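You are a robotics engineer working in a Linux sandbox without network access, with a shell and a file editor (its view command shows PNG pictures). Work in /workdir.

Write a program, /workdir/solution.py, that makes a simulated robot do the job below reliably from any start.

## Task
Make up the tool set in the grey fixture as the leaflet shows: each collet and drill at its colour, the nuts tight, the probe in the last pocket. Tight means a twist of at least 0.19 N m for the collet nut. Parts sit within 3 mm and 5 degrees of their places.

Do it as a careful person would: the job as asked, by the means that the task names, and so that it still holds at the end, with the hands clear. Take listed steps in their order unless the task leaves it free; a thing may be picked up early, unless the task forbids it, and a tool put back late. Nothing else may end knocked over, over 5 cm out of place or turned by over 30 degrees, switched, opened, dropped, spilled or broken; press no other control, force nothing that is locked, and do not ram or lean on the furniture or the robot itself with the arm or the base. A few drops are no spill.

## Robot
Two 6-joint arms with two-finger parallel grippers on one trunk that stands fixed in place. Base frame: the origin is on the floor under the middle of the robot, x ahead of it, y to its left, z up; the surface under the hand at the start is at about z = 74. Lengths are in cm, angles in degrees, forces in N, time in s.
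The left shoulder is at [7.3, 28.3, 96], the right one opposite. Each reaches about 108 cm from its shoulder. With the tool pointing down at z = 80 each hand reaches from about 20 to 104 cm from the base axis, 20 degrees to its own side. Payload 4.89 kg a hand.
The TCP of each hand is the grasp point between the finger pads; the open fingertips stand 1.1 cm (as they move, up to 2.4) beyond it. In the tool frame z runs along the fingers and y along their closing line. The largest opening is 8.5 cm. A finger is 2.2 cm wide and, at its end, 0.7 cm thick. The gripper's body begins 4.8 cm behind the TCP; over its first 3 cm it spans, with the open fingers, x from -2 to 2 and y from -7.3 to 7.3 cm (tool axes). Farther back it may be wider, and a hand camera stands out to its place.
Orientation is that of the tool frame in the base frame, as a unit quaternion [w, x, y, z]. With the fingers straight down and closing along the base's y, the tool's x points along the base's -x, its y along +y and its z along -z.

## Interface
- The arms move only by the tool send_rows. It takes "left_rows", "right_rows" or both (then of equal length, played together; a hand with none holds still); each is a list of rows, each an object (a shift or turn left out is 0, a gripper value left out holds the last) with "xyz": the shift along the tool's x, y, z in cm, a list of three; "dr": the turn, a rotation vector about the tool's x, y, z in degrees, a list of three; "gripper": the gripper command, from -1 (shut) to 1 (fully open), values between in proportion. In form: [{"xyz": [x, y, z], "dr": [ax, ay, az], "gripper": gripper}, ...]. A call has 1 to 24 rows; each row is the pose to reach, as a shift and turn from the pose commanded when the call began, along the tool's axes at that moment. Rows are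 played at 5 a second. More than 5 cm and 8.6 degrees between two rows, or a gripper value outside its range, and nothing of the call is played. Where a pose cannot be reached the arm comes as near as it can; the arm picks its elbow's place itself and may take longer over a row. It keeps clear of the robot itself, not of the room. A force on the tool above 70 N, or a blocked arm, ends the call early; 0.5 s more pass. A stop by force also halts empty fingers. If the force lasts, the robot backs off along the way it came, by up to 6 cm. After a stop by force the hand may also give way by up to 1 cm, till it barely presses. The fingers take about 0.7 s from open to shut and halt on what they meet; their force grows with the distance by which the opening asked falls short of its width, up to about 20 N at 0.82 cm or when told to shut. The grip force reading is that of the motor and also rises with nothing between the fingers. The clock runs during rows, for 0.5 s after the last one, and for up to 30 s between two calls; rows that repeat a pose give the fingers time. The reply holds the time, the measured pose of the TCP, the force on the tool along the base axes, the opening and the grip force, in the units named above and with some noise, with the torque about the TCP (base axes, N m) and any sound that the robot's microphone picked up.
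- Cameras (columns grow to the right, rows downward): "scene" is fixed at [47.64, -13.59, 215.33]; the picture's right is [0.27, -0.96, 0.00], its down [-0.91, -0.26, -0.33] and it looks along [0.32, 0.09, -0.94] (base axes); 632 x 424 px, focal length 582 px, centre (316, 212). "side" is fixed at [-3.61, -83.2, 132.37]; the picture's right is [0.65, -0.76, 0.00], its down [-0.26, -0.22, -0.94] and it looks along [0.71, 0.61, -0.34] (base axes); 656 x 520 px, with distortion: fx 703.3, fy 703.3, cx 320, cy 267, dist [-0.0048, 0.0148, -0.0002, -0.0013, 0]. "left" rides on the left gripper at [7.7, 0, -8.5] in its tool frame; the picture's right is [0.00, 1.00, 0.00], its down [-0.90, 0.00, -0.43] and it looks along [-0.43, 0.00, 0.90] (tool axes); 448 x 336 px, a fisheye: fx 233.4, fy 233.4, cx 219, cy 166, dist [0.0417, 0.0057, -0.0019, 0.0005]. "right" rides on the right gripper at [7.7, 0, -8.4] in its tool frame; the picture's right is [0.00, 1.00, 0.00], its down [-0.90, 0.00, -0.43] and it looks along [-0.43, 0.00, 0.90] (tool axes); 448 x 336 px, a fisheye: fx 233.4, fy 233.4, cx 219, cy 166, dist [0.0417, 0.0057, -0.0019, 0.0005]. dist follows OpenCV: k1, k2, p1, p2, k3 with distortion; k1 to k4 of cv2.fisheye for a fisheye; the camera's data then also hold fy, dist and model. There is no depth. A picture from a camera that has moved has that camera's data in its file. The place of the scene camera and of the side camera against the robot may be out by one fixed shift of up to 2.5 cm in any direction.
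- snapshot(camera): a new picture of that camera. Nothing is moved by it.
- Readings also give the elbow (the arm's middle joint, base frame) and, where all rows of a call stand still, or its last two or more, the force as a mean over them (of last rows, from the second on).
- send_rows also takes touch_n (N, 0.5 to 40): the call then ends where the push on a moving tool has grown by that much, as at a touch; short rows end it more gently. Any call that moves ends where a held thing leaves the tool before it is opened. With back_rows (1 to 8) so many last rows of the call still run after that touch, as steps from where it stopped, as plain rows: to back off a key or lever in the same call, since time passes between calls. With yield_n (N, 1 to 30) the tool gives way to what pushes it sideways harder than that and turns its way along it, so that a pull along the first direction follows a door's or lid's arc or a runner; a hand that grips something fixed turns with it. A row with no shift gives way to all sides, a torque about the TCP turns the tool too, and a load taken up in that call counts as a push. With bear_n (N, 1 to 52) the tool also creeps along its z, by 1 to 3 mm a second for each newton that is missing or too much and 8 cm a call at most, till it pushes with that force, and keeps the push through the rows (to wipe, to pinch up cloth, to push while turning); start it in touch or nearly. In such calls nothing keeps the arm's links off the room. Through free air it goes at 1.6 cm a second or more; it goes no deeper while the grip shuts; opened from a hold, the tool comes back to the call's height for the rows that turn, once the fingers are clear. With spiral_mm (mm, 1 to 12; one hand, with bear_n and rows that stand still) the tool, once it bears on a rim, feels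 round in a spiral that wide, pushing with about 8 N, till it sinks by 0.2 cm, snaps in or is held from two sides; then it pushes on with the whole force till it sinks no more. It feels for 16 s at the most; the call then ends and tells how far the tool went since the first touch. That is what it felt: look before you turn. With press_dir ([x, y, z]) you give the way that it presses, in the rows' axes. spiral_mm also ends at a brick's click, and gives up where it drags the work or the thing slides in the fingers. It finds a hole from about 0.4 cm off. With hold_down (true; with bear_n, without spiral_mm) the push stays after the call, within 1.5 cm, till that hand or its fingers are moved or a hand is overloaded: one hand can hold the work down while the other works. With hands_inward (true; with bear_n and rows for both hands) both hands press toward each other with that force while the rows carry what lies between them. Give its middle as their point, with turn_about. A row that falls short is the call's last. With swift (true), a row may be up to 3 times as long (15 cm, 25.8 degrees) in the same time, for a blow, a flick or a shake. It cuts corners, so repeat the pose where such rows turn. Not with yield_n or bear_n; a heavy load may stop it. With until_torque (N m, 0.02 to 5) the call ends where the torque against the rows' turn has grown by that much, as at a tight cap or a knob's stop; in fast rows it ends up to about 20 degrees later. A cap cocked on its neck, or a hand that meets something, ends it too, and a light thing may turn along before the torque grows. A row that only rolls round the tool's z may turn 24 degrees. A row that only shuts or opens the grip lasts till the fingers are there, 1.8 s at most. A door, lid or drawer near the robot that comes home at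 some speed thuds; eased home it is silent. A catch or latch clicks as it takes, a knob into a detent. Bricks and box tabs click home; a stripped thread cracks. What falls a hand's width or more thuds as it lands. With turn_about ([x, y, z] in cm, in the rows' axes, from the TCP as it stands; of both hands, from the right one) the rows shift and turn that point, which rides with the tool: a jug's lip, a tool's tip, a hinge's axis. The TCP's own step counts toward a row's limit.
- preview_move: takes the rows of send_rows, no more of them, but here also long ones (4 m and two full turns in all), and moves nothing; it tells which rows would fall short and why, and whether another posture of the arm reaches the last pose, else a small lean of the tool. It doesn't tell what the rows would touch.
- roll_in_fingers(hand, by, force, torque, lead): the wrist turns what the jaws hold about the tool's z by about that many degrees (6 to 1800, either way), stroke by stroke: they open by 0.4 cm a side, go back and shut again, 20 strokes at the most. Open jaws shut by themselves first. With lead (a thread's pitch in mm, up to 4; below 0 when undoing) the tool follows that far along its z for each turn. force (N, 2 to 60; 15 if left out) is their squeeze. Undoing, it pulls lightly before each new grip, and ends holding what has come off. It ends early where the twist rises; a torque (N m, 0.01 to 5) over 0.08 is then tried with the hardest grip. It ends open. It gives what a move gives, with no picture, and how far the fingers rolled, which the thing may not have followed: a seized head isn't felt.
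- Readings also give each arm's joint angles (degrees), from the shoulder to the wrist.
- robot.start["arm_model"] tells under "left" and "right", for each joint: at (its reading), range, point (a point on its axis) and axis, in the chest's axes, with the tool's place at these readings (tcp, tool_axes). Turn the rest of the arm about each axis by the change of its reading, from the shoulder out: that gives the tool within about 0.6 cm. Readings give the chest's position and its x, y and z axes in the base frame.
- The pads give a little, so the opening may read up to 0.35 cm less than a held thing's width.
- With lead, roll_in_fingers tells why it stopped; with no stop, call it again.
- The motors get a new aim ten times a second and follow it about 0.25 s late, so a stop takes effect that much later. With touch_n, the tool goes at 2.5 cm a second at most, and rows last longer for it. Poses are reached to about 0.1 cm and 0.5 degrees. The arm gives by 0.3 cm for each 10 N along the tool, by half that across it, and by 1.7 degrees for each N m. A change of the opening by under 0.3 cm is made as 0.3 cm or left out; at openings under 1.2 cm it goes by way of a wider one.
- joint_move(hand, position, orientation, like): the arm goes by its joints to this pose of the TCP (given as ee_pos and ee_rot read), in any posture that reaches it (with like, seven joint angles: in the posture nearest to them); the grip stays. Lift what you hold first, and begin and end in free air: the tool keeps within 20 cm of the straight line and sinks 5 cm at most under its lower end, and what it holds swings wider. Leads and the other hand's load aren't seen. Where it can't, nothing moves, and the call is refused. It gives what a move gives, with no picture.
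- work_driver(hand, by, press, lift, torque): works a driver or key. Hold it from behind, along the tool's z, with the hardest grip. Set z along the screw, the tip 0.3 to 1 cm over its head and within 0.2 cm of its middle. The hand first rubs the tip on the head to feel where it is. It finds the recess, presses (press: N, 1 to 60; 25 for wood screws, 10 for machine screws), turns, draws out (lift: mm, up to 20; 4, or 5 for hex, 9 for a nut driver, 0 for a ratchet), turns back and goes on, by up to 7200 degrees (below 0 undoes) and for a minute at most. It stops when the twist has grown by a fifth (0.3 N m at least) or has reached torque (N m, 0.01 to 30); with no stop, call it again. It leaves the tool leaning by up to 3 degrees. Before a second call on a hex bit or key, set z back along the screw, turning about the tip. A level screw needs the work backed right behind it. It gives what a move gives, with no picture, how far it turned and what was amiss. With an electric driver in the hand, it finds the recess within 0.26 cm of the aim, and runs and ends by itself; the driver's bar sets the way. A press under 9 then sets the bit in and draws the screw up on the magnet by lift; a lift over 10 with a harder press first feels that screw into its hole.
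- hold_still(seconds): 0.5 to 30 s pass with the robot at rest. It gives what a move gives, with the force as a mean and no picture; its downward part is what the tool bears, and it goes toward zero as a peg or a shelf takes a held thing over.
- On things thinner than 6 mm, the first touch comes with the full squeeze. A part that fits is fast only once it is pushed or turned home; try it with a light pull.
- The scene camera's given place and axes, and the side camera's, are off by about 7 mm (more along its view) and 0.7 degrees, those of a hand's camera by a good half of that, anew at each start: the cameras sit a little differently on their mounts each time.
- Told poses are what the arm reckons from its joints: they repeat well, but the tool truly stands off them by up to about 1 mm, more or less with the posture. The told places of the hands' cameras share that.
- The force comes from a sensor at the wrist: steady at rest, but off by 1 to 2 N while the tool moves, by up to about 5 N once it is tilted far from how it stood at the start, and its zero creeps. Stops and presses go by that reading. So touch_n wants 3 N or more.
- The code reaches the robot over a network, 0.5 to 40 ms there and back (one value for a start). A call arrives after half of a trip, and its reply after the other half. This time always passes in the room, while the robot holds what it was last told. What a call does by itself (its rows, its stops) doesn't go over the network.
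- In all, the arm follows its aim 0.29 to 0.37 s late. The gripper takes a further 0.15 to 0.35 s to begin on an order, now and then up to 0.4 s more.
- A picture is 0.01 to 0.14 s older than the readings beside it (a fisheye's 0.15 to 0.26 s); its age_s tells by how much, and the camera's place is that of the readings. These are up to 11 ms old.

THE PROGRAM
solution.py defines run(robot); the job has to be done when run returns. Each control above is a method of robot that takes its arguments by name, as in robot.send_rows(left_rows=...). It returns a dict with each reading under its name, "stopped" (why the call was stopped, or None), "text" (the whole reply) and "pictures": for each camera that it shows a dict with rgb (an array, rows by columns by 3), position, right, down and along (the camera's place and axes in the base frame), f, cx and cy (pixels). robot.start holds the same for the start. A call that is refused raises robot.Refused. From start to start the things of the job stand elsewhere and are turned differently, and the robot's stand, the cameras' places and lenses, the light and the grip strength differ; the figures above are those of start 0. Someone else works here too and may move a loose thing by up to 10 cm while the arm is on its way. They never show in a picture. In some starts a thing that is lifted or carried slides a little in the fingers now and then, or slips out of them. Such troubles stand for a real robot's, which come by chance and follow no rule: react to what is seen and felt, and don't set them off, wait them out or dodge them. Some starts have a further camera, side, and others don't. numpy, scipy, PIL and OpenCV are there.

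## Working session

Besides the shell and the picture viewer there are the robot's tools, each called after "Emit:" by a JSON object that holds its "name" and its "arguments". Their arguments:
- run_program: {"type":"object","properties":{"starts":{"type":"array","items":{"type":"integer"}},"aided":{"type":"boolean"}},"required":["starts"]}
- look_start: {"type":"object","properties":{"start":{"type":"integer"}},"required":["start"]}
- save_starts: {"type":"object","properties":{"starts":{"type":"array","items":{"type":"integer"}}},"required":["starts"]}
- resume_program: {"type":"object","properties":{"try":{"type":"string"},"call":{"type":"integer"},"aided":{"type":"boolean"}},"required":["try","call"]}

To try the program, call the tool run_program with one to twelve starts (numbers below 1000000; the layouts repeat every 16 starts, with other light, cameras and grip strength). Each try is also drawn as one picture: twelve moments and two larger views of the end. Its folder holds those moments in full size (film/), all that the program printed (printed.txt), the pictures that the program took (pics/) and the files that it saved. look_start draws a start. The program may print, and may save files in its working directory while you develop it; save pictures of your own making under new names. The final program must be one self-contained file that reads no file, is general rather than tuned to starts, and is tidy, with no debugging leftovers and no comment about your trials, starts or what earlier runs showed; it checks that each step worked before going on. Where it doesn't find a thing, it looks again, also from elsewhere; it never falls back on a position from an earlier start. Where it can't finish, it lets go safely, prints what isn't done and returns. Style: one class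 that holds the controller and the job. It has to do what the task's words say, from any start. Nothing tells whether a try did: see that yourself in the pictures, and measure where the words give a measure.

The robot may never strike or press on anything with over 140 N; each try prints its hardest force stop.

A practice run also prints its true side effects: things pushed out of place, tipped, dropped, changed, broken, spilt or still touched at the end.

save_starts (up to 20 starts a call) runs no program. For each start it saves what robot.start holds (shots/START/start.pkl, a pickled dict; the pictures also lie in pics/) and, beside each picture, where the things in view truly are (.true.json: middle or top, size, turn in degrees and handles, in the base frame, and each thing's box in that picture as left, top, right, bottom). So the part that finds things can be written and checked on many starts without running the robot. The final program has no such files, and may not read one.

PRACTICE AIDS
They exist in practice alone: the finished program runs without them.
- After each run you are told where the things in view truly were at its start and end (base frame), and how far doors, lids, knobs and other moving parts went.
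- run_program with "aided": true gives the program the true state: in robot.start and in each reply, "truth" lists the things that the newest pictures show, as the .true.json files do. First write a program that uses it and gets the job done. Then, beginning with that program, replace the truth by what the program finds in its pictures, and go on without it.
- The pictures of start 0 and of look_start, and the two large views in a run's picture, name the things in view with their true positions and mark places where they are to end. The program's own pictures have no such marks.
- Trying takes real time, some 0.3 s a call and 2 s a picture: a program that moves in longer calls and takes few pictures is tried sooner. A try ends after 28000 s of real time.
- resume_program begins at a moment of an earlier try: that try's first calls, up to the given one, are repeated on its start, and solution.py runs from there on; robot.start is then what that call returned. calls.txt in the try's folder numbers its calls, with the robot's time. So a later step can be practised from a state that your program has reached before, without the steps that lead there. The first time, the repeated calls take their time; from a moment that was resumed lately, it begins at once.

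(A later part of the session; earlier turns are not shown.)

```bash
cd /workdir/dev/src; cat f_plan.py; cat ../mk.sh
```

```text
    # ----------------------------------------------------------------------------- planning

    def access(self, hand, thing, pos, rot, width, rise, gaps=(1.1, 0.5)):
        """Rate tool poses on the thing: the open hand has to get there and the shut hand to rise from there.

        Returns for each pose a score, which is -inf if it won't do, the opening and the way out.
        """
        score, opening, way = np.full(len(pos), -np.inf), np.zeros(len(pos)), np.zeros((len(pos), 3))
        joints, fine = arm_joints(hand, pos, rot)
        raised, also = arm_joints(hand, pos + rise * UP, rot)
        ease = 0.02 * np.minimum(np.minimum(joints[:, 2], raised[:, 2]) - 35, 0)
        able = np.flatnonzero(fine & also & (rot[:, 2, 2] < -0.1) & (np.abs(joints - raised).max(1) < 60))
        spheres = hand_spheres(round(width + 0.3, 1))
        points = spheres[:, :3] @ np.swapaxes(rot[able], -1, -2) + pos[able, None]
        able = able[(distance_to(thing, points) - spheres[:, 3]).min(-1) > -0.08]
        shut = np.full(len(pos), FAR)
        for height in (0, rise / 3, rise):
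            shut[able] = np.minimum(shut[able], self.clearance(hand, pos[able] + height * UP, rot[able], width, ignore=[thing]))
            able = able[shut[able] > 0.2]
        upward = unit(UP - rot[:, 2, 1, None] * rot[:, :, 1])
        for gap, out in itertools.product(gaps, (-rot[:, :, 2], upward)):
            wide, room = min(width + 2 * gap, OPEN), np.full(len(pos), -FAR)
            left = able[arm_joints(hand, pos[able] + STAND_OFF * out[able], rot[able])[1]]
            room[left] = FAR
            for back in (0, 1.2, 2.5, 4, STAND_OFF):
                room[left] = np.minimum(room[left], self.clearance(hand, pos[left] + back * out[left], rot[left], wide, also=[thing]))
                left = left[room[left] > 0.2]
            rating = ease + np.minimum(shut, 0.5) + np.minimum(room, 0.8) + 0.1 * gap - 0.02 * (out is upward)
            left = left[rating[left] > score[left]]
            score[left], opening[left], way[left] = rating[left], wide, out[left]
        return score, opening, way

    def holds(self, hand, thing, grip, rise, among=None):
        """For each way of the grip, the best tool pose on the thing with its score, opening and way out."""
        count, rolls = len(grip.pos), np.arange(0, 360, 7.5)
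        index, roll = grid(np.arange(count), rolls)
        pos, rot = tool_poses(thing, grip.pos[index], grip.rot[index], roll)
        if among is not None:
            pos[~among[index]] = 0
        score, opening, way = self.access(hand, thing, pos, rot, grip.span, rise)
        if abs(thing.rot[2, 2]) < 0.7:
            score -= 0.8 * np.abs(rot[:, 2, 1])
        else:
            score += 0.15 * dot(unit(rot[:, :, 2] * [1, 1, 0]), unit(thing.pos - shoulder(hand)))
        best = score.reshape(count, -1).argmax(1) + len(rolls) * np.arange(count)
        return Record(score=score[best], pos=pos[best], rot=rot[best], opening=opening[best], way=way[best])

    def lift_for(self, thing):
        """How far a part has to rise to come free."""
        tops = [block.pos[2] + block.kind.length for block in self.blocks() if distance_to(block, thing.pos + 0.2 * UP) < 0]
        return max([2.0, *(top - thing.pos[2] + 1.0 for top in tops)])

    def transfer(self, thing, goal, rise, hands=SIDE):
        """The best way to take the part and to put it at the goal in the same grip, or None."""
        plans = []
        for hand, grip in itertools.product(hands, firm_grips(thing.kind.family, thing.kind.radius)):
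            take = self.holds(hand, thing, grip, self.lift_for(thing))
            give = self.holds(hand, goal, grip, rise, np.isfinite(take.score))
            score = take.score + give.score + grip.merit - 0.01 * norm(thing.pos - goal.pos)
            best = score.argmax()
            if np.isfinite(score[best]):
                plans.append(one_of(take, best, hand=hand, thing=thing, grip=grip, score=score[best]))
        return max(plans, key=lambda plan: plan.score, default=None)

    def best_grip(self, thing):
        """How well the part can be lifted at best, and by which hand."""
        options = []
        for hand, grip in itertools.product(SIDE, firm_grips(thing.kind.family, thing.kind.radius)):
            score = self.holds(hand, thing, grip, self.lift_for(thing)).score
            options.append(((score - 0.004 * np.abs(np.abs(grip.pitch) - 90)).max(), hand))
        return max(options)

    def inland(self, points):
        """How far the points are from the edge of the table as it was seen."""
        overview = self.overview
        cells = np.clip((points - overview.corner)[..., :2] / PITCH, 0, np.array(overview.shape) - 1).astype(int)
        table = np.pad(overview.table[1:-1, 1:-1], 1).astype(np.uint8)
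        return PITCH * cv2.distanceTransform(table, cv2.DIST_L2, 3)[cells[..., 0], cells[..., 1]]

    def free_spots(self, thing, goal):
        """Poses lying on the bare table with room around them, the handiest for the goal first."""
        kind = thing.kind
        x, y, angle = grid(np.arange(-30, 12, 3.0), np.arange(-66, 67, 3.0), np.arange(0, 360, 20.0))
        middles = self.fixture.pos + np.c_[x, y, np.full(len(x), kind.radius)]
        axes = heading(angle)
        line = middles[:, None] + np.linspace(-0.5, 0.5, 5)[:, None] * kind.length * axes[:, None]
        room = np.min([np.minimum(distance_to(other, line), distance_to(other, line + 2 * FAR * UP)).min(1)
                       for other in without(self.things, [thing])], axis=0)
        home = np.where(middles[:, 1:2] > goal.pos[1], shoulder("left"), shoulder("right")) - middles
        cost = (0.02 * norm(middles - middle_of(thing)) + 0.02 * norm(middles - goal.pos) + 0.03 * np.abs(norm(home) - 80)
                - dot(axes, unit(home)) - 0.35 * np.minimum(room - kind.radius, 5))
        fine = np.flatnonzero((self.inland(line).min(1) > 6) & (room > kind.radius + 2))
        cost = cost[fine] + 0.1 * self.random.random(len(fine))
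        for _ in range(min(25, len(fine))):
            best = fine[cost.argmin()]
            cost += 0.6 * (norm(middles[fine] - middles[best]) < 7) + 9 * (fine == best)
            rot = frame(axes[best], UP)
            yield Record(kind=kind, rot=rot, pos=middles[best] - rot @ kind.middle)

    def clear_slides(self, thing, start, slides, ignore):
        """Those of the slides that take a part from the start pose to more room and not against anything."""
        skin = thing.kind.spheres[:, :3]
        least = self.room(skin @ thing.rot.T + thing.pos + np.outer([0, HOVER], UP)[:, None], 0, [thing]).min() - 0.15
        for share in SHARES:
            pos, rot = slid(thing, slides, share, start.pos, start.rot)
            room = self.room(skin @ np.swapaxes(rot, -1, -2) + pos[:, None], 0, ignore)
            slides = one_of(slides, room > np.minimum(least + 0.05 * share * norm(slides.shift), 0.15))
        return slides

    def slides_for(self, thing):
        """The clear slides of a lying part over the table, as shifts and turns, rated by how handy they leave it."""
        kind, axis = thing.kind, unit(thing.rot[:, 2] * [1, 1, 0])
        steps = np.array([0, 1, 2, 4, 6, 9, 12, -1, -2, -4, -6, -9, -12])
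        along, across, angle = grid(np.arange(-18, 19, 2.0), steps, 6.0 * steps)
        slides = Record(shift=np.outer(along, axis) + np.outer(across, np.cross(UP, axis)), angle=angle)
        slides = self.clear_slides(thing, thing, one_of(slides, norm(slides.shift) + 0.1 * np.abs(angle) > 1.5), [thing])
        ends = [slid(thing, slides, 1, thing.pos + end * kind.length * thing.rot[:, 2], thing.rot)[0] for end in (0.2, 0.7)]
        slides = one_of(slides, np.minimum(*map(self.inland, ends)) > 4)
        grip, handy = firm_grips(kind.family, kind.radius)[0], np.full(len(slides.angle), -2 * FAR)
        lying = Record(pos=thing.pos, rot=frame(thing.rot[:, 2], UP))
        for hand, pitch, roll in itertools.product(SIDE, (-135, -105, -75, -45, 45, 75, 105, 135), (-15, 15)):
            index = np.argmax(grip.pitch == pitch)
            pos, rot = slid(thing, slides, 1, *tool_poses(lying, grip.pos[index], grip.rot[index], roll + 180.0 * (pitch < 0)))
            joints, fine = arm_joints(hand, pos, rot)
            room = self.clearance(hand, pos[fine], rot[fine], grip.width + 3, ignore=[thing])
            handy[fine] = np.maximum(handy[fine], np.minimum(room, 0.8) + 0.03 * np.minimum(joints[fine, 2] - 40, 0))
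        pos, rot = slid(thing, slides, 1, thing.pos, thing.rot)
        axis = pos[:, None] + np.linspace(0, kind.length, 7)[:, None] * rot[:, None, :, 2]
        room = np.min([distance_to(other, axis) for other in without(self.things, [thing])], axis=0)
        slides.rating = 2 * handy + 0.5 * np.minimum(room, 5).mean(1) - 0.04 * norm(slides.shift) - 0.008 * np.abs(slides.angle)
        return one_of(slides, np.argsort(-slides.rating)[:300])

    def drag_for(self, thing, hands=SIDE):
        """The best weak grip on a lying part together with the slide to give it, or None."""
        slides, plans = self.slides_for(thing), []
        for hand, grip in itertools.product(hands, weak_grips(thing.kind.family, thing.kind.radius)):
            take = self.holds(hand, thing, grip, HOVER)
            take.score += grip.merit
            plans += [one_of(take, index, hand=hand, thing=thing, grip=grip, slide=None)
                      for index in np.argsort(-take.score)[:8:3] if np.isfinite(take.score[index])]
        for plan in sorted(plans, key=lambda plan: -plan.score)[:40]:
            left = slides
            for share, back in [(1, STAND_OFF), (1, 3), (1, 0), *((share, 0) for share in SHARES[1:-1])]:
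                pos, rot = slid(thing, left, share, plan.pos + back * plan.way, plan.rot)
                room = self.clearance(plan.hand, pos, rot, plan.opening if share == 1 else plan.grip.width, ignore=[thing])
                left = one_of(left, arm_joints(plan.hand, pos, rot)[1] & (room > 0.2))
            straightened = placed(gripped(thing, plan.pos, plan.rot), plan.pos, plan.rot)
            left = self.clear_slides(thing, straightened, left, [thing, *self.blocks()])
            if len(left.rating):
                plan.slide, plan.score = one_of(left, 0), plan.score + left.rating[0]
        return max((plan for plan in plans if plan.slide), key=lambda plan: plan.score, default=None)

    def stroke_for(self, thing, grip):
        """The longest clockwise turn that a hand can give an upright part: the hand, its poses and its way out."""
        rolls, strokes = np.arange(360, 0, -7.5), []
        index, roll = grid(np.flatnonzero(np.abs(grip.pitch) < 56), rolls)
        pos, rot = tool_poses(thing, grip.pos[index], grip.rot[index], roll)
        stack = [other for other in self.things if norm((other.pos - thing.pos)[:2]) < 1 and other.kind.boxes is None]
        for hand in SIDE:
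            score, _, way = self.access(hand, thing, pos, rot, grip.width, 0.5, gaps=(0.6,))
            able = np.flatnonzero(score > 0.6)
            score[able[self.clearance(hand, pos[able], rot[able], grip.width + 1.2, ignore=stack) < 0.7]] = -np.inf
            for first in np.flatnonzero(score > 0.6):
                line = first - first % len(rolls) + (first + np.arange(21)) % len(rolls)
                line = line[:np.argmin(np.r_[score[line] > 0.6, False])]
                rating = 0.1 * len(line) + score[line].mean() + grip.merit[index[first]]
                strokes.append((rating, Record(hand=hand, width=grip.width, pos=pos[line], rot=rot[line], way=way[line])))
        need(strokes, f"no room to turn the {thing.kind.name}")
        return max(strokes, key=lambda stroke: stroke[0])[1]
#!/bin/bash
cd /workdir/dev/src
cat a_head.py b_geom.py c_kinds.py d_pics.py d2_detect.py d3_grips.py e_motion.py f_plan.py g_job.py $@ > /workdir/solution.py
python3 -m py_compile /workdir/solution.py && wc -l /workdir/solution.py
```

```bash
cd /workdir/dev/src; cat g_job.py
```

```text
    # ----------------------------------------------------------------------------- handling

    def close_views(self, hand, thing):
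        self.set_grip(hand, OPEN)
        side_on = thing.kind.family == "drill" and thing.rot[2, 2] > 0.7
        target = thing.pos + thing.rot[:, 2] * (thing.kind.length / 2 if thing.kind.length < 11 else 7.9)
        return self.look_around(hand, target, self.random.uniform(-12, 12) + np.array([-45, 45]), 40 if side_on else 62)

    def inspect(self, hand, thing):
        """Measure a part with the hand that is to work on it. Returns the views."""
        views = self.close_views(hand, thing)
        need(self.refind(thing, views), f"the {thing.kind.name} isn't where it was")
        return views

    def reach_in(self, hand, pos, way, name):
        """Go straight from the stand-off to a grip."""
        self.way_out = hand, way, self.opening[hand]
        need(not self.glide(hand, pos, step=0.5, touch_n=6), f"the fingers met something at the {name}")

    def back_out(self):
        """Open the hand that reached in, and draw it back."""
        (hand, way, opening), self.way_out = self.way_out, None
        self.set_grip(hand, opening)
        self.glide(hand, self.aim[hand][0] + STAND_OFF * way)

    def pick(self, plan, views):
        """Grip a part as planned, after a last look to see that it is still there."""
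        hand, thing, before = plan.hand, plan.thing, Record(**vars(plan.thing))
        for doubted in (False, True):
            self.set_grip(hand, plan.opening)
            need(self.travel(hand, plan.pos + STAND_OFF * plan.way, plan.rot), f"no way to the {thing.kind.name}")
            view = self.snap(hand)
            if doubted or self.refind(Record(**vars(thing)), [view]):
                break
            views = self.inspect(hand, thing)
        self.refind(thing, [*views, view])
        need(norm(middle_of(thing) - middle_of(before)) < 0.6, f"the {thing.kind.name} has moved")
        change = thing.rot @ before.rot.T
        pos, rot = thing.pos + change @ (plan.pos - before.pos), change @ plan.rot
        self.glide(hand, pos + (STAND_OFF - 1) * plan.way, rot)
        self.reach_in(hand, pos, plan.way, thing.kind.name)
        width = self.set_grip(hand, 0)
        need(max(plan.grip.width - 0.7, 0.15) < width < plan.grip.span + 0.3, f"the fingers missed the {thing.kind.name}")
        self.load[hand] = Record(**vars(gripped(thing, *self.pose(hand))), width=width, thing=thing, home=Record(**vars(thing)))
        self.things = without(self.things, [thing])

    def lift(self, plan, views):
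        rise = self.lift_for(plan.thing)
        self.pick(plan, views)
        need(not self.glide(plan.hand, self.aim[plan.hand][0] + rise * UP), f"the {plan.thing.kind.name} is stuck")
        self.way_out = None

    def held(self, hand):
        """The part in the hand, where it is now."""
        return placed(self.load[hand], *self.pose(hand))

    def holding(self, hand):
        return self.load[hand] is not None and self.reading[f"{hand}_grip_width"] > 0.5 * self.load[hand].width

    def check_load(self, hand):
        """See and feel whether the part is still in the hand. Returns whether it has slid or turned there."""
        load = self.load[hand]
        need(self.holding(hand), f"the {load.kind.name} slipped out")
        view, (pos, rot) = self.snap(hand), self.pose(hand)
        options = [self.held(hand), self.held(hand)]
        axis, swing = options[1].rot[:, 2], 5 * rot[:, 1]
        pivoting = np.cross(np.radians(swing), middle_of(options[1]) - pos - 1.4 * rot[:, 2])
        modes = [[*0.5 * axis, 0, 0, 0], [*0.15 * np.cross(axis, rot[:, 1]), 0, 0, 0], [*pivoting, *swing]]
        fit(options[1], [view], modes, (0.8, 0.6, 0.4, 0.3, 0.2, 0.12))
        shifted = belief(options[1], [view]) > belief(options[0], [view]) + 0.15
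        if shifted:
            load.pos, load.rot = (options[1].pos - pos) @ rot, rot.T @ options[1].rot
        return shifted

    def giving(self, hand, goal, rise):
        """The best tool pose for putting the held part at the goal, or None."""
        load = self.load[hand]
        give = one_of(self.holds(hand, goal, Record(pos=load.pos[None], rot=load.rot[None], span=load.width), rise), 0)
        return give if np.isfinite(give.score) else None

    def carry(self, hand, goal, rise):
        """Bring the held part over the goal. Returns the plan for putting it there."""
        for _ in range(3):
            give = self.giving(hand, goal, rise)
            need(give, f"the {goal.kind.name} can't be put down as it is held")
            need(self.travel(hand, give.pos + rise * UP, give.rot), f"no way with the {goal.kind.name}")
            if not self.check_load(hand):
                break
        return give

    def release(self, hand, way, opening):
        """Let go and draw back. Returns the part where it was let go."""
        thing, now = self.load[hand].thing, self.held(hand)
        thing.pos, thing.rot = now.pos, now.rot
        self.things.append(thing)
        self.load[hand], self.way_out = None, (hand, way, opening)
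        self.back_out()
        return thing

    def lower(self, hand, goal, rise):
        """Lower the held part into a hole, tapping around for it where it meets the rim. Returns the part, let go."""
        give = self.carry(hand, goal, rise)
        across = unit(give.rot[:, 1] * [1, 1, 0])
        for tap in TAPS:
            pos = give.pos + tap[0] * np.cross(UP, across) + tap[1] * across
            self.glide(hand, pos + rise * UP)
            self.glide(hand, pos, step=0.4, touch_n=4 if goal.kind.length < 11 else 7)
            need(self.holding(hand), f"the {goal.kind.name} slipped out")
            if self.pose(hand)[0][2] - pos[2] < 0.3 * rise:
                return self.release(hand, give.way, give.opening)
            self.glide(hand, pos + rise * UP)
            need(not self.check_load(hand), f"the {goal.kind.name} slid in the fingers")
        raise Trouble(f"the {goal.kind.name} didn't go in")

    def lay_down(self, hand, spot):
        """Put the held part on a spot of the table, or back into its hole."""
        if self.lift_for(spot) > 3.0:
            return self.set_down(self.lower(hand, spot, self.lift_for(spot)))
        give = self.carry(hand, spot, 3.0)
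        self.glide(hand, give.pos - 0.3 * UP, step=0.4, touch_n=3)
        return self.set_down(self.release(hand, give.way, give.opening))

    def stage(self, hand, thing, goal, rise):
        """Lay a part down on a free spot from where it can go to the goal."""
        views = self.inspect(hand, thing)
        for spot in self.free_spots(thing, goal):
            plan = self.transfer(thing, spot, 3.0, [hand])
            if plan and self.transfer(spot, goal, rise):
                self.lift(plan, views)
                self.lay_down(hand, spot)
                return
        raise Trouble(f"no spot to lay the {thing.kind.name} down")

    def drag(self, hand, thing):
        """Slide a lying part out of a tight spot."""
        views = self.inspect(hand, thing)
        plan = self.drag_for(thing, [hand])
        need(plan, f"no grip on the {thing.kind.name}")
        self.pick(plan, views)
        shares = np.r_[np.linspace(0, 1, int(max(norm(plan.slide.shift) / 0.5, abs(plan.slide.angle) / 3)) + 2), 1]
        pos, rot = slid(thing, plan.slide, shares, *self.aim[hand])
        self.play(hand, pos, rot, touch_n=15)
        self.glide(hand, self.aim[hand][0] - 1.5 * UP, step=0.3, touch_n=3)
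        self.set_down(self.release(hand, self.aim[hand][1] @ plan.rot.T @ plan.way, plan.opening))
        self.inspect(hand, thing)

    def make_handy(self, things, goal, rise):
        """Move one of the parts to where it is easier to take."""
        grips_on = [(*self.best_grip(thing), thing) for thing in things]
        score, hand, thing = max(grips_on, key=lambda option: option[0])
        if score < EASY:
            plans = [plan for thing in things if abs(thing.rot[2, 2]) < 0.5 and (plan := self.drag_for(thing))]
            if plans:
                plan = max(plans, key=lambda plan: plan.score)
                return self.drag(plan.hand, plan.thing)
        need(np.isfinite(score), f"no grip on the {thing.kind.name}")
        return self.stage(hand, thing, Record(**{**vars(goal), "kind": thing.kind}), rise)

    # -------------------------------------------------------------------------------- steps

    @staticmethod
    def goal_at(station, kind):
        """Where a part is let go at its station, and by how much it is lowered to there."""
        _, loose, high = HEIGHTS[kind.family]
        return Record(kind=kind, pos=station.pos + loose * UP, rot=np.eye(3)), high - loose

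    def clear_out(self):
        """While the fixture is empty, get the long parts out of the tight spots around it."""
        filled = unseen(self.fixture.pos, (4.6, 37, 20), self.fixture.rot)
        for _ in range(20):
            self.things.append(filled)
            cramped = [thing for thing in self.loose(HOLDER) + self.loose(PROBE) if self.best_grip(thing)[0] < EASY]
            self.things.pop()
            if not cramped:
                return
            station = min(self.stations, key=lambda station: norm(station.pos - cramped[0].pos))
            self.make_handy(cramped, *self.goal_at(station, HOLDER))

    def centre(self, hand, station):
        """Measure where the station's axis is for this hand, by its collet."""
        collet = station.parts[1]
        self.inspect(hand, collet)
        for thing in [station, *station.parts]:
            thing.pos = np.r_[collet.pos[:2], thing.pos[2]]

    def fetch(self, station, kind):
        """Lift a part of the kind in a grip that suits the station. Returns the hand."""
        for _ in range(8):
            need(self.loose(kind), f"no {kind.name} is to be seen")
            plans = [plan for thing in self.loose(kind) if (plan := self.transfer(thing, *self.goal_at(station, kind)))]
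            if not plans:
                self.make_handy(self.loose(kind), *self.goal_at(station, kind))
                continue
            plan = max(plans, key=lambda plan: plan.score)
            if kind.family == "drill":
                self.centre(plan.hand, station)
            views = self.inspect(plan.hand, plan.thing)
            plan = self.transfer(plan.thing, *self.goal_at(station, kind), [plan.hand])
            if plan:
                self.lift(plan, views)
                return plan.hand
        raise Trouble(f"no way to fetch the {kind.name}")

    def feel(self, part):
        """Touch the top of a part at its station. Returns whether it is there; if so, its height is set."""
        grip, plans = feeling_grip(part.kind), []
        for hand in SIDE:
            options = self.holds(hand, part, grip, 2.0, np.abs(grip.pitch) < 56)
            options.score += grip.merit - 0.005 * norm(self.aim[hand][0] - part.pos)
            plans.append(one_of(options, options.score.argmax(), hand=hand))
        plan = max(plans, key=lambda plan: plan.score)
        need(np.isfinite(plan.score), f"no room to touch the {part.kind.name}")
        self.set_grip(plan.hand, grip.width)
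        need(self.travel(plan.hand, plan.pos + 1.5 * UP, plan.rot), f"no way to the {part.kind.name}")
        lowest = plan.pos - (1.45 + above_place(part)) * UP
        self.glide(plan.hand, lowest, step=0.2, touch_n=4)
        short = self.pose(plan.hand)[0][2] - lowest[2]
        self.glide(plan.hand, plan.pos + 2.0 * UP)
        if short > 0.17:
            part.pos = part.pos + (short - 0.45 - above_place(part)) * UP
        return short > 0.17

    def height_of(self, part):
        """How far a part at its station is felt to stand above its place."""
        need(self.feel(part), f"the {part.kind.name} isn't at its place")
        return above_place(part)

    def twist_felt(self, hand, part):
        """The torque on the hand about the part's axis."""
        self.reading = self.robot.hold_still(seconds=0.6)
        lever = (self.pose(hand)[0] - part.pos) / 100
        return self.reading[f"{hand}_torque"][2] + np.cross(lever, self.reading[f"{hand}_wrist_force"])[2]

    def start_turning(self, part, sink):
        """Put the open hand around a part at its station. Returns the stroke that it can give it, that much lower."""
        part.pos = part.pos - sink * UP
        stroke = self.stroke_for(part, turning_grip(part.kind))
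        start = stroke.pos[0] + sink * UP
        self.set_grip(stroke.hand, stroke.width + 1.2)
        need(self.travel(stroke.hand, start + STAND_OFF * stroke.way[0], stroke.rot[0]), f"no way to the {part.kind.name}")
        self.reach_in(stroke.hand, start, stroke.way[0], part.kind.name)
        return stroke

    def turn_once(self, stroke, pos):
        """Grip and turn through the poses till the torque grows. Returns whether it did, and the last row."""
        hand = stroke.hand
        need(-0.7 < self.set_grip(hand, 0) - stroke.width < 0.5, "the fingers missed the part to be turned")
        resisted = self.play(hand, pos, stroke.rot, until_torque=0.2)
        last = int(norm(turn_between(stroke.rot, self.pose(hand)[1])).argmin())
        self.way_out = hand, stroke.way[last], stroke.width + 1.2
        return resisted, last

    def seat(self, part):
        """Turn a part, bearing lightly on it, till it has sunk to its place."""
        for _ in range(7):
            above = self.height_of(part)
            if above < SEATED:
                return
            stroke = self.start_turning(part, 0.12 if part.kind.length > 11 else min(above, 0.4))
            self.turn_once(stroke, stroke.pos)
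            self.back_out()
        raise Trouble(f"the {part.kind.name} doesn't sink to its place")

    def tighten(self, nut):
        """Screw a nut down in strokes till it takes the twist that makes it tight."""
        above = max(self.height_of(nut), 0)
        stroke = self.start_turning(nut, above)
        hand, gone = stroke.hand, 0.0
        for _ in range(90):
            heights = np.maximum(above - THREAD * (gone + 7.5 * np.arange(len(stroke.pos))) / 360, 0)
            pos = stroke.pos + np.outer(heights - 0.1, UP)
            resisted, last = self.turn_once(stroke, pos)
            if resisted:
                self.play(hand, pos[last:last + 5], stroke.rot[last:last + 5])
                last = min(last + 4, len(pos) - 1)
            nearly = resisted or heights[last] == 0
            twist = self.twist_felt(hand, nut) if nearly else 0
            self.set_grip(hand, stroke.width + 1.2)
            if nearly and twist - self.twist_felt(hand, nut) > TIGHT:
                self.back_out()
                need(self.height_of(nut) < SEATED, "the nut is jammed above its place")
                return
            gone += 7.5 * last
            self.play(hand, stroke.pos[last::-1] + heights[last] * UP, stroke.rot[last::-1])
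        raise Trouble("the nut doesn't come tight")

    def fill(self, station, kind):
        """One step of the leaflet at one station."""
        if not any(part.kind is kind for part in station.parts):
            goal, rise = self.goal_at(station, kind)
            part = self.lower(self.fetch(station, kind), goal, rise)
            part.pos, part.rot = goal.pos, goal.rot
            station.parts.append(part)
        (self.tighten if kind is NUT else self.seat)(station.parts[-1])

    # ----------------------------------------------------------------------------- recovery

    def let_go(self):
        """Empty the hands, laying down what they still hold."""
        for hand in SIDE:
            if self.holding(hand) and not self.way_out:
                spots = itertools.chain([self.load[hand].home], self.free_spots(self.held(hand), self.held(hand)))
                for spot in itertools.islice((spot for spot in spots if self.giving(hand, spot, 3.0)), 4):
                    with suppress(Trouble):
                        self.lay_down(hand, spot)
                        break
            if self.holding(hand):
                self.glide(hand, self.aim[hand][0] - 30 * UP, step=0.5, touch_n=4)
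                self.release(hand, -self.aim[hand][1][:, 2], min(self.load[hand].width + 1.2, OPEN))
            self.load[hand] = None
        if self.way_out:
            self.back_out()

    def review(self, station, kind):
        """Feel whether the part that was being put in is at its station, whatever went wrong."""
        self.things = without(self.things, [part for part in station.parts if part.kind is kind])
        station.parts = [part for part in station.parts if part.kind is not kind]
        part = self.goal_at(station, kind)[0]
        self.things.append(part)
        if self.feel(part):
            station.parts.append(part)

    def attempt(self, step, *place):
        """Do a step. After a mishap, get clear, look at everything anew and try again."""
        for count in range(ATTEMPTS):
            try:
                if count:
                    self.let_go()
                    if place:
                        self.review(*place)
                if count or self.fixture is None:
                    self.survey()
                step(*place)
                return True
            except (Trouble, self.robot.Refused) as trouble:
                print(f"Mishap: {trouble}.")
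        return False

    def steps(self):
        """The leaflet's steps in their order, as (station, kind of part)."""
        tools = self.stations[:4]
        return [*((station, HOLDER) for station in tools), *((station, COLLETS[station.name]) for station in tools),
                *((station, DRILLS[station.name]) for station in tools), *((station, NUT) for station in tools),
                *((station, PROBE) for station in self.stations[4:])]

    def run(self):
        self.attempt(self.clear_out)
        left = self.steps()
        while left and self.attempt(self.fill, *left[0]):
            left.pop(0)
        self.let_go()
        self.clear_hands()
        for station, kind in left:
            print(f"Not done: the {kind.name} at the {station.name} pocket.")
        if self.fixture is None:
            print("Nothing is done: the fixture wasn't found.")


def run(robot):
    ToolSetJob(robot).run()
```

```bash
cd /workdir/dev/src; cat d_pics.py d2_detect.py; cat z_dev.py
```

```text
# --------------------------------------------------------------------------------- pictures

TABLE_COLOUR = np.array([0.66, 0.52, 0.38], np.float32)
SPREAD_OF_MOUNT = np.array([0.4, 0.4, 0.8, 0.5, 0.5, 0.5])


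def lens_curve(view, angle):
    """How far from the picture's centre, in focal lengths, a ray at that angle lands."""
    if view.dist is None:
        return np.tan(np.minimum(angle, 1.5))
    return angle * np.polyval([*view.dist[::-1], 1], angle * angle)


def project(view, points):
    local = (points - view.pos) @ view.rot
    aside = norm(local[..., :2]) + 1e-9
    scale = view.focal * lens_curve(view, np.minimum(np.arctan2(aside, local[..., 2]), 1.5)) / aside
    return view.centre + local[..., :2] * scale[..., None]


def likeness(view, material, pixels):
    """How much the view shows the material at the pixels; zero outside the picture."""
    flat = pixels.reshape(-1, 2).astype(np.float32)
    sheet = np.resize(flat, (len(flat) // 256 + 1, 256, 2))
    values = cv2.remap(view.maps[material], sheet, None, cv2.INTER_LINEAR, borderValue=100).ravel()
    return values[:len(flat)].reshape(pixels.shape[:-1]) / np.float32(100) - 1


def material_maps(colour):
    """For each material, how much each pixel looks like it: about 1 where it does, 0 or less where not."""
    red, green, blue = np.moveaxis(colour, -1, 0)
    most = colour.max(-1)
    scale = most + 0.1
    grey = (blue - red) / scale / 0.36 + 1.0
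    return [grey,
            (0.62 - most) / 0.45,
            1.4 * grey - 0.3,
            (colour.min(-1) - 0.38) / 0.25,
            np.minimum(green - 0.52, red - blue - 0.17) / 0.18,
            (np.minimum(red, green) - blue) / scale / 0.3 - 0.6,
            (red - green) / scale / 0.45 - 0.4,
            (blue - red) / scale / 0.5,
            (green - np.maximum(red, blue)) / scale / 0.3,
            (np.minimum(red, green) - blue) / scale / 0.45 - 0.4,
            2 - norm(unit(colour) - unit(TABLE_COLOUR)) / 0.05 - np.maximum(0.3 - most, 0) / 0.05]


def make_view(picture, hand, opening):
    """A picture with its camera, its colours balanced on the table's, and the fingers blanked out."""
    axes = np.stack([picture["right"], picture["down"], picture["along"]], 1)
    told = (np.array(picture["position"], float), Rotation.from_matrix(axes).as_matrix())
    view = Record(hand=hand, told=told, pos=told[0], rot=told[1], focal=picture["f"],
                  centre=np.array([picture["cx"], picture["cy"]], float),
                  dist=np.array(picture["dist"]) if picture.get("model") == "fisheye" else None)
    colour = cv2.GaussianBlur(np.asarray(picture["rgb"], np.float32) / 255, (0, 0), 0.6)
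    view.free = np.zeros(colour.shape[:2], np.uint8)
    view.free[3:-3, 3:-3] = 1
    if hand:
        lens = Record(**{**vars(view), "pos": LENS, "rot": LENS_AXES})
        spheres = hand_spheres(round(opening, 1))
        spheres = spheres[spheres[:, 2] > -9]
        sizes = view.focal * (spheres[:, 3] + 0.4) / norm(spheres[:, :3] - LENS)
        for pixel, size in zip(project(lens, spheres[:, :3]), sizes):
            cv2.circle(view.free, tuple(int(c) for c in pixel), int(size) + 2, 0, -1)
    view.depth = view.free * np.float32(1e3)
    red, green, blue = np.moveaxis(colour, -1, 0) + 0.01
    tan = (view.free > 0) & (red > 1.08 * green) & (green > 1.12 * blue) & (red < 2.8 * blue) & (red > 0.2)
    table = TABLE_COLOUR
    if tan.sum() > 500:
        table = np.median(colour[tan & (green >= np.percentile(green[tan], 30))], axis=0)
    view.maps = [np.clip(100 * layer + 100.5, 0, 250).astype(np.uint8) for layer in material_maps(colour * (TABLE_COLOUR / table))]
    return view


def remount(view, mount):
    """Put the view's camera where the correction of its mount says."""
    view.pos, view.rot = view.told[0] + view.told[1] @ mount[:3], view.told[1] @ turn(mount[3:])


def shade(view, blocks):
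    """Note for each pixel how far it sees before one of the blocks is in the way."""
    rows, columns = view.free.shape
    pixels = np.dstack(np.meshgrid(np.arange(0.5, columns, 2), np.arange(0.5, rows, 2))) - view.centre
    angles = np.linspace(0, 1.5, 200)
    angle = np.interp(norm(pixels) / view.focal, lens_curve(view, angles), angles)[..., None]
    rays = np.dstack([np.sin(angle) * unit(pixels), np.cos(angle)]) @ view.rot.T
    depth = np.full(rays.shape[:2], 1e3, np.float32)
    for block in blocks:
        middle, half = block.kind.boxes[0]
        eye, ways = (view.pos - block.pos) @ block.rot - middle, rays @ block.rot + 1e-9
        slabs = np.abs((half - 0.1) / ways)
        enter, leave = (-eye / ways - slabs).max(-1), (-eye / ways + slabs).min(-1)
        depth = np.where((enter < leave) & (enter > 0), np.minimum(depth, enter + 0.4), depth)
    view.depth = cv2.resize(depth.astype(np.float32), (columns, rows), interpolation=cv2.INTER_NEAREST) * view.free


def in_sight(view, points, pixels):
    rows, columns = view.depth.shape
    column, row = np.moveaxis(np.clip(pixels + 0.5, 0, [columns - 1, rows - 1]).astype(int), -1, 0)
    return view.depth[row, column] > norm(points - view.pos)


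def edge_profiles(thing, view, offsets):
    """Samples across the thing's outline in a view, at offsets in pixels that count inward."""
    point, tangent, inward, material = contour(thing, view.pos)
    pixel = project(view, point)
    slope = np.stack([project(view, point + 0.01 * axis) - pixel for axis in np.eye(3)], -1) / 0.01
    along = apply(slope, tangent)
    across = unit(along[:, ::-1] * [1, -1])
    across *= np.where(dot(across, apply(slope, inward)) < 0, -1, 1)[:, None]
    keep = in_sight(view, point, pixel) & (norm(along) > 0.25 * norm(slope).mean(-1))
    point, material, pull = point[keep], material[keep], np.einsum("nij,ni->nj", slope[keep], across[keep])
    pixels = pixel[keep, None] + offsets[:, None] * across[keep, None]
    values = np.zeros(pixels.shape[:2])
    for index in np.unique(material):
        values[material == index] = likeness(view, index, pixels[material == index])
    return point, pull, material, values


def find_edges(thing, view, reach):
    """Where the picture shows the thing's outline: points, pixels per cm, offsets in pixels and weights."""
    reach = max(1.5, reach * view.focal / norm(middle_of(thing) - view.pos))
    offsets = np.arange(-int(2 * reach) - 3, int(2 * reach) + 4) / 2
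    point, pull, material, values = edge_profiles(thing, view, offsets)
    steps, offsets = values[:, 4:] - values[:, :-4], offsets[2:-2]
    best = (steps * (1 - 0.4 * (offsets / offsets[-1]) ** 2)).argmax(1)
    height = steps[np.arange(len(best)), best]
    peak = np.maximum(steps - height[:, None] / 2, 0) * (np.abs(offsets - offsets[best, None]) < 2.1)
    weight = np.clip(height / 0.3 - 0.2, 0, 1) * (best > 0) * (best < len(offsets) - 1)
    return point, pull, material, dot(peak, offsets) / (peak.sum(1) + 1e-9), weight, reach


def fit(thing, views, modes, reaches, mount=None):
    """Move the thing till its outline lies on the pictures' edges.

    Each row of modes is a shift and a turn about its middle that it may well have made. A mount that
    is given is fitted along with it. The edges are sought within each of the reaches in turn.
    """
    modes, count = np.asarray(modes, float), len(modes)
    first_middle, first_rot = middle_of(thing), thing.rot
    state = np.r_[np.zeros(count + BARE), [] if mount is None else mount / SPREAD_OF_MOUNT]
    for reach in reaches:
        rows = []
        for view in views:
            point, pull, material, offset, weight, pixels = find_edges(thing, view, reach)
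            bleed = 0.6 * np.eye(BARE)[material]  # each material's edges show a little in or out
            offset = offset - bleed @ state[count:count + BARE]
            effect = np.c_[np.c_[pull, np.radians(np.cross(point - middle_of(thing), pull))] @ modes.T, bleed]
            weight = weight * np.where(material == STEEL, 0.3, 1) * min(1, 30 / (weight.sum() + 1))
            if mount is not None:
                own = np.c_[pull @ view.rot, np.radians(np.cross(point - view.pos, pull)) @ view.rot]
                effect = np.c_[effect, -own * SPREAD_OF_MOUNT]
            rows.append(np.c_[effect, offset, weight, np.full(len(offset), pixels / 3)])
        rows = np.concatenate(rows)
        effect, (offset, weight, scale) = rows[:, :-3], rows[:, -3:].T
        step = np.zeros(len(state))
        for slack in (3, 2, 1, 1):
            trust = weight / (1 + ((offset - effect @ step) / (slack * scale)) ** 2) / (2 * scale) ** 2
            step = np.linalg.solve((effect.T * trust) @ effect + np.eye(len(state)), (effect.T * trust) @ offset - state)
        state = state + step
        motion = state[:count] @ modes
        thing.rot = turn(motion[3:]) @ first_rot
        thing.pos = first_middle + motion[:3] - thing.rot @ thing.kind.middle
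        if mount is not None:
            mount[:] = state[-6:] * SPREAD_OF_MOUNT
            for view in views:
                remount(view, mount)


def agreement(thing, views):
    """For each material of the thing, how well the views show its outline (0 to 1), and from how many points."""
    sums, counts = np.zeros((2, BARE))
    for view in views:
        _, _, material, values = edge_profiles(thing, view, np.array([-2.2, -1.2, 1.2, 2.2]))
        inside, outside = values[:, 2:].mean(1), values[:, :2].mean(1)
        np.add.at(sums, material, np.clip((inside - outside) / 0.35, -0.5, 1) * np.clip(inside / 0.4, 0, 1))
        np.add.at(counts, material, 1)
    return sums / np.maximum(counts, 1), counts


PITCH = 0.25  # of the maps that look straight down on the table
SURE = 0.4  # the belief from which a sighting counts


def edge_maps(level):
    """For each of sixteen inward ways, how much a level map shows an outline at or next to each place."""
    maps = []
    for way in heading(np.arange(16) * 22.5)[:, :2] * 0.35 / PITCH:
        inside, outside = (shift(level, side * way, order=1) for side in (-1, 1))
        edge = np.clip((inside - outside) / 0.35 - 0.1, 0, 1) * np.clip(inside / 0.4, 0, 1)
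        edge = (255 * edge).astype(np.uint8)
        maps.append(np.pad(edge // 2 + cv2.dilate(edge, np.ones((3, 3))) // 2, 100))
    return maps


def rest_poses(kind):
    """The ways in which a kind may rest on the table with its middle over the origin, in groups that look alike."""
    if kind.boxes is not None:
        angles = np.arange(-90.0, 90, 4) if kind.radius < 15 else np.arange(-30.0, 31, 2)
        groups = [(yaw(angles), kind.length)]
    else:
        ways = heading(np.arange(0, 360, 7.5 if kind.length > 5 else 22.5))
        groups = [(frame(ways, UP), kind.radius)]
        if kind.family in ("holder", "collet", "nut"):
            leaning = [UP, *(UP + 0.17 * ways[::6])] if kind is HOLDER else [UP]
            groups += [(frame(leaning, X), kind.length / 2), (frame([-UP], X), kind.length / 2)]
    return [[Record(kind=kind, rot=rot, pos=(TABLE + height) * UP - rot @ kind.middle) for rot in rots]
            for rots, height in groups]


class Overview:
    """The views laid flat between two corners on the table, to guess where things are."""

    def __init__(self, views, low, high):
        self.views, self.near, self.corner = views, [], np.array([low[0], low[1], 0])
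        self.shape = tuple((np.subtract(high, low)[:2] / PITCH).astype(int))
        self.edges = {}
        self.bare = (self.level(TABLE, BARE) > 0.5).astype(np.uint8)
        open_ground = cv2.findNonZero(cv2.dilate(cv2.erode(self.bare, np.ones((13, 13))), np.ones((9, 9))))
        self.table = 1 if open_ground is None else cv2.fillConvexPoly(np.zeros(self.shape), cv2.convexHull(open_ground), 1)

    def level(self, height, material):
        """How much the views show the material on a level plane."""
        points = (np.dstack([*np.indices(self.shape) * PITCH, np.full(self.shape, height)]) + self.corner).astype(np.float32)
        total, seen = np.zeros((2, *self.shape), np.float32)
        for view in self.views:
            pixels, reach = project(view, points), norm(points - view.pos)
            weight = in_sight(view, points, pixels) * ((view.pos[2] - height) / reach * 30 / reach) ** 2
            total += weight * np.clip(likeness(view, material, pixels), 0, 1)
            seen += weight
        return total / (seen + 0.01)

    def answer(self, rest):
        """For each place, how well the outline of a thing resting there would agree with the views."""
        point, _, inward, material = contour(rest, middle_of(rest) + 300 * UP)
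        ways = np.round(np.degrees(np.arctan2(inward[:, 1], inward[:, 0])) / 22.5).astype(int) % 16
        cells, (rows, columns) = np.round(point[:, :2] / PITCH).astype(int) + 100, self.shape
        shares = []
        for index in np.unique(material):
            chosen = np.flatnonzero((material == index) & (norm(inward[:, :2]) > 0.02))
            if len(chosen) > 3:
                height, total = round(np.median(point[chosen, 2]) * 2) / 2, np.zeros(self.shape, np.uint16)
                if (height, index) not in self.edges:
                    self.edges[height, index] = edge_maps(self.level(height, index))
                for i in chosen[:250]:
                    total += self.edges[height, index][ways[i]][cells[i, 0]:, cells[i, 1]:][:rows, :columns]
                shares.append(total / np.float32(255 * len(chosen[:250])))
        return 0.7 * np.mean(shares, axis=0) + 0.3 * np.min(shares, axis=0)

    def guesses(self, rests):
        """The places where a thing in one of the rest poses may be, the likeliest first."""
        answers = np.array([self.answer(rest) for rest in rests])
        best, answers = answers.argmax(0), answers.max(0) * self.table
        for _ in range(150):
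            row, column = np.unravel_index(answers.argmax(), self.shape)
            if answers[row, column] < 0.1:
                return
            rest = rests[best[row, column]]
            yield Record(kind=rest.kind, rot=rest.rot, pos=rest.pos + self.corner + PITCH * np.array([row, column, 0]),
                         answer=answers[row, column])
            answers[max(row - 6, 0):row + 7, max(column - 6, 0):column + 7] = 0


def freedom(thing, slide, lean):
    """The modes in which a resting thing may be off its supposed pose."""
    axis = thing.rot[:, 2]
    if thing.kind.boxes is not None:
        return [[*slide * X, 0, 0, 0], [*slide * Y, 0, 0, 0], [0, 0, 0, *lean * UP]]
    across = frame(axis, UP + 0.01 * X).T[:2]
    return [*np.c_[np.diag([slide, slide, 0.3 * slide]), np.zeros((3, 3))], *np.c_[np.zeros((2, 3)), lean * across]]


def views_of(thing, views, count=8):
    """The nearest of the views that show the thing."""
    points = thing.pos + np.outer([0.4, 1, 1.6] if thing.kind.boxes is None else [1], thing.rot @ thing.kind.middle)
    shown = [view for view in views if thing.kind.boxes is not None or in_sight(view, points, project(view, points)).any()]
    return sorted(shown, key=lambda view: norm(view.pos - middle_of(thing)))[:count]


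def belief(thing, views):
    """How sure it is, from 0 to 1, that the views show the thing at its pose."""
    scores, counts = agreement(thing, views)
    steel = 0.1 if abs(thing.rot[2, 2]) > 0.9 else 0.7
    weights = np.minimum(counts, 25) * np.where(np.arange(len(counts)) == STEEL, steel, 1)
    paint = thing.kind.paint
    return min(dot(scores, weights) / max(weights.sum(), 1), 1.3 * scores[paint]) * min(1, counts[paint] / 8)


def clashes(thing, other, slack=0.15):
    """Whether the two cannot both be where they are said to be. Upright parts may stand in a block's holes."""
    if thing.kind.boxes is not None:
        return other.kind.boxes is not None and distance_to(other, thing.pos + 0.5 * UP) < 0
    if thing.rot[2, 2] > 0.97 and thing.kind.family in getattr(other.kind, "holds", ()):
        return False
    core = thing.pos + (0.7 * (thing.kind.spheres[:, :3] - thing.kind.middle) + thing.kind.middle) @ thing.rot.T
    return distance_to(other, core).min() < -slack


def either_way(thing):
    """A lying part as it is and end for end about its painted zone."""
    kind = thing.kind
    if kind.boxes is not None or abs(thing.rot[2, 2]) > 0.5:
        return [thing]
    mark = np.median(kind.walls[kind.walls[:, 4] == kind.paint, 0])
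    return [thing, Record(kind=kind, rot=yaw(180.0) @ thing.rot, pos=thing.pos + 2 * mark * thing.rot[:, 2])]


def search(kinds, overview, known):
    """The things of these kinds that the views show besides the known ones.

    The guesses are fitted in rounds, and a round skips those that the surest things so far explain.
    """
    streams = [(kind, overview.guesses(rests)) for kind in kinds for rests in rest_poses(kind)]
    for kind in kinds:
        holes = [block.pos + block.rot @ hole for block in known if kind.family in getattr(block.kind, "holds", ())
                 for hole in block.kind.holes]
        streams.append((kind, iter([Record(kind=kind, pos=hole, rot=np.eye(3)) for hole in holes])))
    fitted, taken = [], []
    for _ in range(4):
        sure = known + [thing for thing in taken if thing.belief > 0.62]
        for kind, stream in streams:
            missing = kind.count - sum(other.kind is kind for other in sure)
            free = (guess for guess in stream if not any(clashes(guess, other, 0.7) for other in sure))
            for guess in itertools.islice(free, missing + 3 if missing > 0 else 0):
                for thing in either_way(guess):
                    near = overview.near if overview.near and thing.rot[2, 2] > 0.9 else views_of(thing, overview.views)
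                    if near:
                        fit(thing, near, freedom(thing, 0.7, 7), (0.7, 0.6, 0.5, 0.4, 0.3, 0.2, 0.2))
                        thing.belief = belief(thing, near)
                        fitted.append(thing)
        taken = []
        for thing in sorted(fitted, key=lambda thing: -thing.belief * (thing.kind.length * thing.kind.radius) ** 0.2):
            others = known + taken
            if (thing.belief > SURE and sum(other.kind is thing.kind for other in others) < thing.kind.count
                    and not any(clashes(thing, other) for other in others)):
                taken.append(thing)
    return taken


def find_leaflet(overview):
    """The leaflet, which leans back from its lower edge, or None."""
    found = []
    for foot in itertools.islice(overview.guesses(rest_poses(LEAFLET_FOOT)[0]), 4):
        leaflet = Record(kind=LEAFLET, pos=foot.pos - 3 * foot.rot[:, 0], rot=foot.rot @ turn([0, 28.6, 0]))
        fit(leaflet, overview.views, freedom(leaflet, 1, 3), (3, 2, 1.5, 1, 0.5, 0.3))
        found.append((belief(leaflet, overview.views), len(found), leaflet))
    return max(found)[2] if found and max(found)[0] > 0.6 else None


RESUME = None


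def run(robot):
    import sys, pickle, time, traceback, functools
    out = open("out.txt", "w", buffering=1)
    sys.stdout = out
    np.set_printoptions(precision=2, suppress=True, linewidth=200)
    log, state = [], Record(depth=0, truth=[], calls=0)

    class Spy:
        start = robot.start
        Refused = robot.Refused
        def __getattr__(s, name):
            def call(**args):
                r = getattr(robot, name)(**args)
                state.calls += 1
                if r.get("truth"): state.truth = r["truth"]
                entry = dict(n=state.calls, name=name, args={k: v for k, v in args.items() if "rows" not in k},
                             read={k: v for k, v in r.items() if k not in ("pictures", "truth")})
                if name == "snapshot":
                    pic = dict(r["pictures"][args["camera"]]); pic["rgb"] = cv2.imencode(".png", np.asarray(pic["rgb"]))[1]
                    pack = lambda t: t and (t.kind.name, t.pos, t.rot)
                    entry.update(pic=pic, truth=r.get("truth"), read={k: v for k, v in job.reading.items() if k not in ("pictures", "truth")},
                                 by=[f.name for f in traceback.extract_stack()[:-1] if f.name not in ("traced",)][-6:],
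                                 mount={h: m.copy() for h, m in job.mount.items()}, things=[pack(t) for t in job.things],
                                 load={h: pack(t) for h, t in job.load.items()})
                log.append(entry)
                if r.get("stopped"): print("  " * state.depth + f"#{state.calls} {r['stopped'][:58]}")
                for line in r.get("text", "").split("\n"):
                    if "out of reach" in line or "heard" in line: print("  " * state.depth + f"#{state.calls} NOTE {line[:200]}")
                return r
            return call

    def true_of(t):
        name = lambda n: n.replace('collet holder','holder').replace('setting ','').replace('collet nut','nut').replace('-topped','').replace('-banded','')
        c = [q for q in state.truth if name(q["name"]) == t.kind.name]
        if not c: return ""
        q = min(c, key=lambda q: norm(middle_of(t) - q["centre"]))
        return f" err{middle_of(t) - q['centre']}t{q.get('tilt', 0)}"

    def show(v):
        if isinstance(v, Record):
            if hasattr(v, "kind"): return f"{v.kind.name}{middle_of(v)}t{np.degrees(np.arccos(np.clip(v.rot[2, 2], -1, 1))):.0f}" + true_of(v)
            if hasattr(v, "parts"): return v.name
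            if hasattr(v, "thing"): return f"plan({v.hand} {show(v.thing)} z{v.rot[:, 2]} cam{v.rot[2, 0]:.1f} w{v.grip.width} o{v.opening:.1f} s{v.score:.2f})" + (f" slide{v.slide.shift[:2]}{v.slide.angle}" if hasattr(v, 'slide') else '')
            if hasattr(v, "way") and hasattr(v, "hand"): return f"stroke({v.hand} {len(v.pos)} z{v.rot[0][:, 2]} cam{v.rot[0][2, 0]:.1f})"
            return getattr(v, "name", "_")
        if isinstance(v, (list, tuple)): return "[" + ",".join(show(x) for x in v[:5]) + "]"
        return f"{v:.2f}" if isinstance(v, (float, np.floating)) else str(v)

    def trace(name, before):
        plain = getattr(ToolSetJob, name)
        def traced(self, *a, **k):
            if before: print("  " * state.depth + f"#{state.calls} t{self.reading.get('t', 0):.0f} {name} " + " ".join(show(x) for x in a))
            state.depth += before
            try: r = plain(self, *a, **k)
            except Trouble as e:
                if not hasattr(e, "told"): print("  " * state.depth + f"#{state.calls} TROUBLE in {name}: {e}"); e.told = 1
                raise
            finally: state.depth -= before
            if name == "refind": print("  " * state.depth + f"#{state.calls} refind {show(a[0])} b{belief(a[0], a[1]):.2f} n{len(a[1])}")
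            elif name == "check_load": print("  " * state.depth + f"#{state.calls} load {r} {show(self.held(a[0]))} w{self.reading[a[0] + '_grip_width']}")
            elif name == "feel": print("  " * state.depth + f"#{state.calls} feel {r} above {above_place(a[0]):.2f} {show(a[0])} F{log[-2]['read']['left_wrist_force'][2]},{log[-2]['read']['right_wrist_force'][2]}")
            elif name == "twist_felt": state.tw = getattr(state, "tw", []) + [r]
            elif name == "tighten": print("  " * state.depth + f"twists {np.array(state.tw[::2]) - state.tw[1::2]}"); state.tw = []
            elif name == "take_stock": print("\n".join("    " + show(t) + f" b{getattr(t, 'belief', 0):.2f}" for t in self.things))
            elif r is not None and name not in ("inspect", "carry", "fetch"): print("  " * state.depth + f"-> {name} {show(r)}" + (" " + show(a[1]) if name == "height_of" else ""))
            return r
        setattr(ToolSetJob, name, traced)

    for name in "survey fill stage pick let_go review drag lower tighten".split():
        if hasattr(ToolSetJob, name): trace(name, 1)
    for name in "take_stock refind check_load release feel twist_felt stroke_for inspect carry fetch seat make_handy".split():
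        if hasattr(ToolSetJob, name): trace(name, 0)
    job = ToolSetJob(Spy())
    kinds = {id(k): i for i, k in enumerate([FIXTURE, RACK, TRAY, BLOCK, LEAFLET, *PARTS])}
    class Out(pickle.Pickler):
        def persistent_id(s, o): return kinds.get(id(o))
    class In(pickle.Unpickler):
        def persistent_load(s, i): return [FIXTURE, RACK, TRAY, BLOCK, LEAFLET, *PARTS][i]
    def saving(plain):
        def call(*a):
            d = {k: v for k, v in vars(job).items() if k not in ("robot", "views", "overview", "fill", "survey", "free") and not callable(v)}
            d["reading"] = {k: v for k, v in job.reading.items() if k not in ("pictures",)}
            d["overview"] = Record(corner=job.overview.corner, shape=job.overview.shape, table=np.uint8(job.overview.table))
            Out(open(f"state{state.calls}.pkl", "wb")).dump(d)
            return plain(*a)
        return call
    job.fill = saving(job.fill)
    job.make_handy = saving(job.make_handy)
    if RESUME:
        import io, zlib, base64
        vars(job).update(In(io.BytesIO(zlib.decompress(base64.b64decode(RESUME[1])))).load()); state.calls = RESUME[0]
        all_steps = job.steps
        job.steps = lambda: [(s, k) for s, k in all_steps() if not any(p.kind is k for p in s.parts)]
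        if any(s.parts for s in job.stations): job.clear_out = lambda: None
    t0 = time.time()
    print("START", robot.start.get("t"))
    try:
        job.run()
    except BaseException:
        traceback.print_exc(file=out)
    print(f"END calls {state.calls} sim {job.reading.get('t')} real {time.time() - t0:.0f} cpu {time.process_time():.0f} mem {__import__('resource').getrusage(0).ru_maxrss // 1000}")
    pickle.dump(log, open("log.pkl", "wb"))
```

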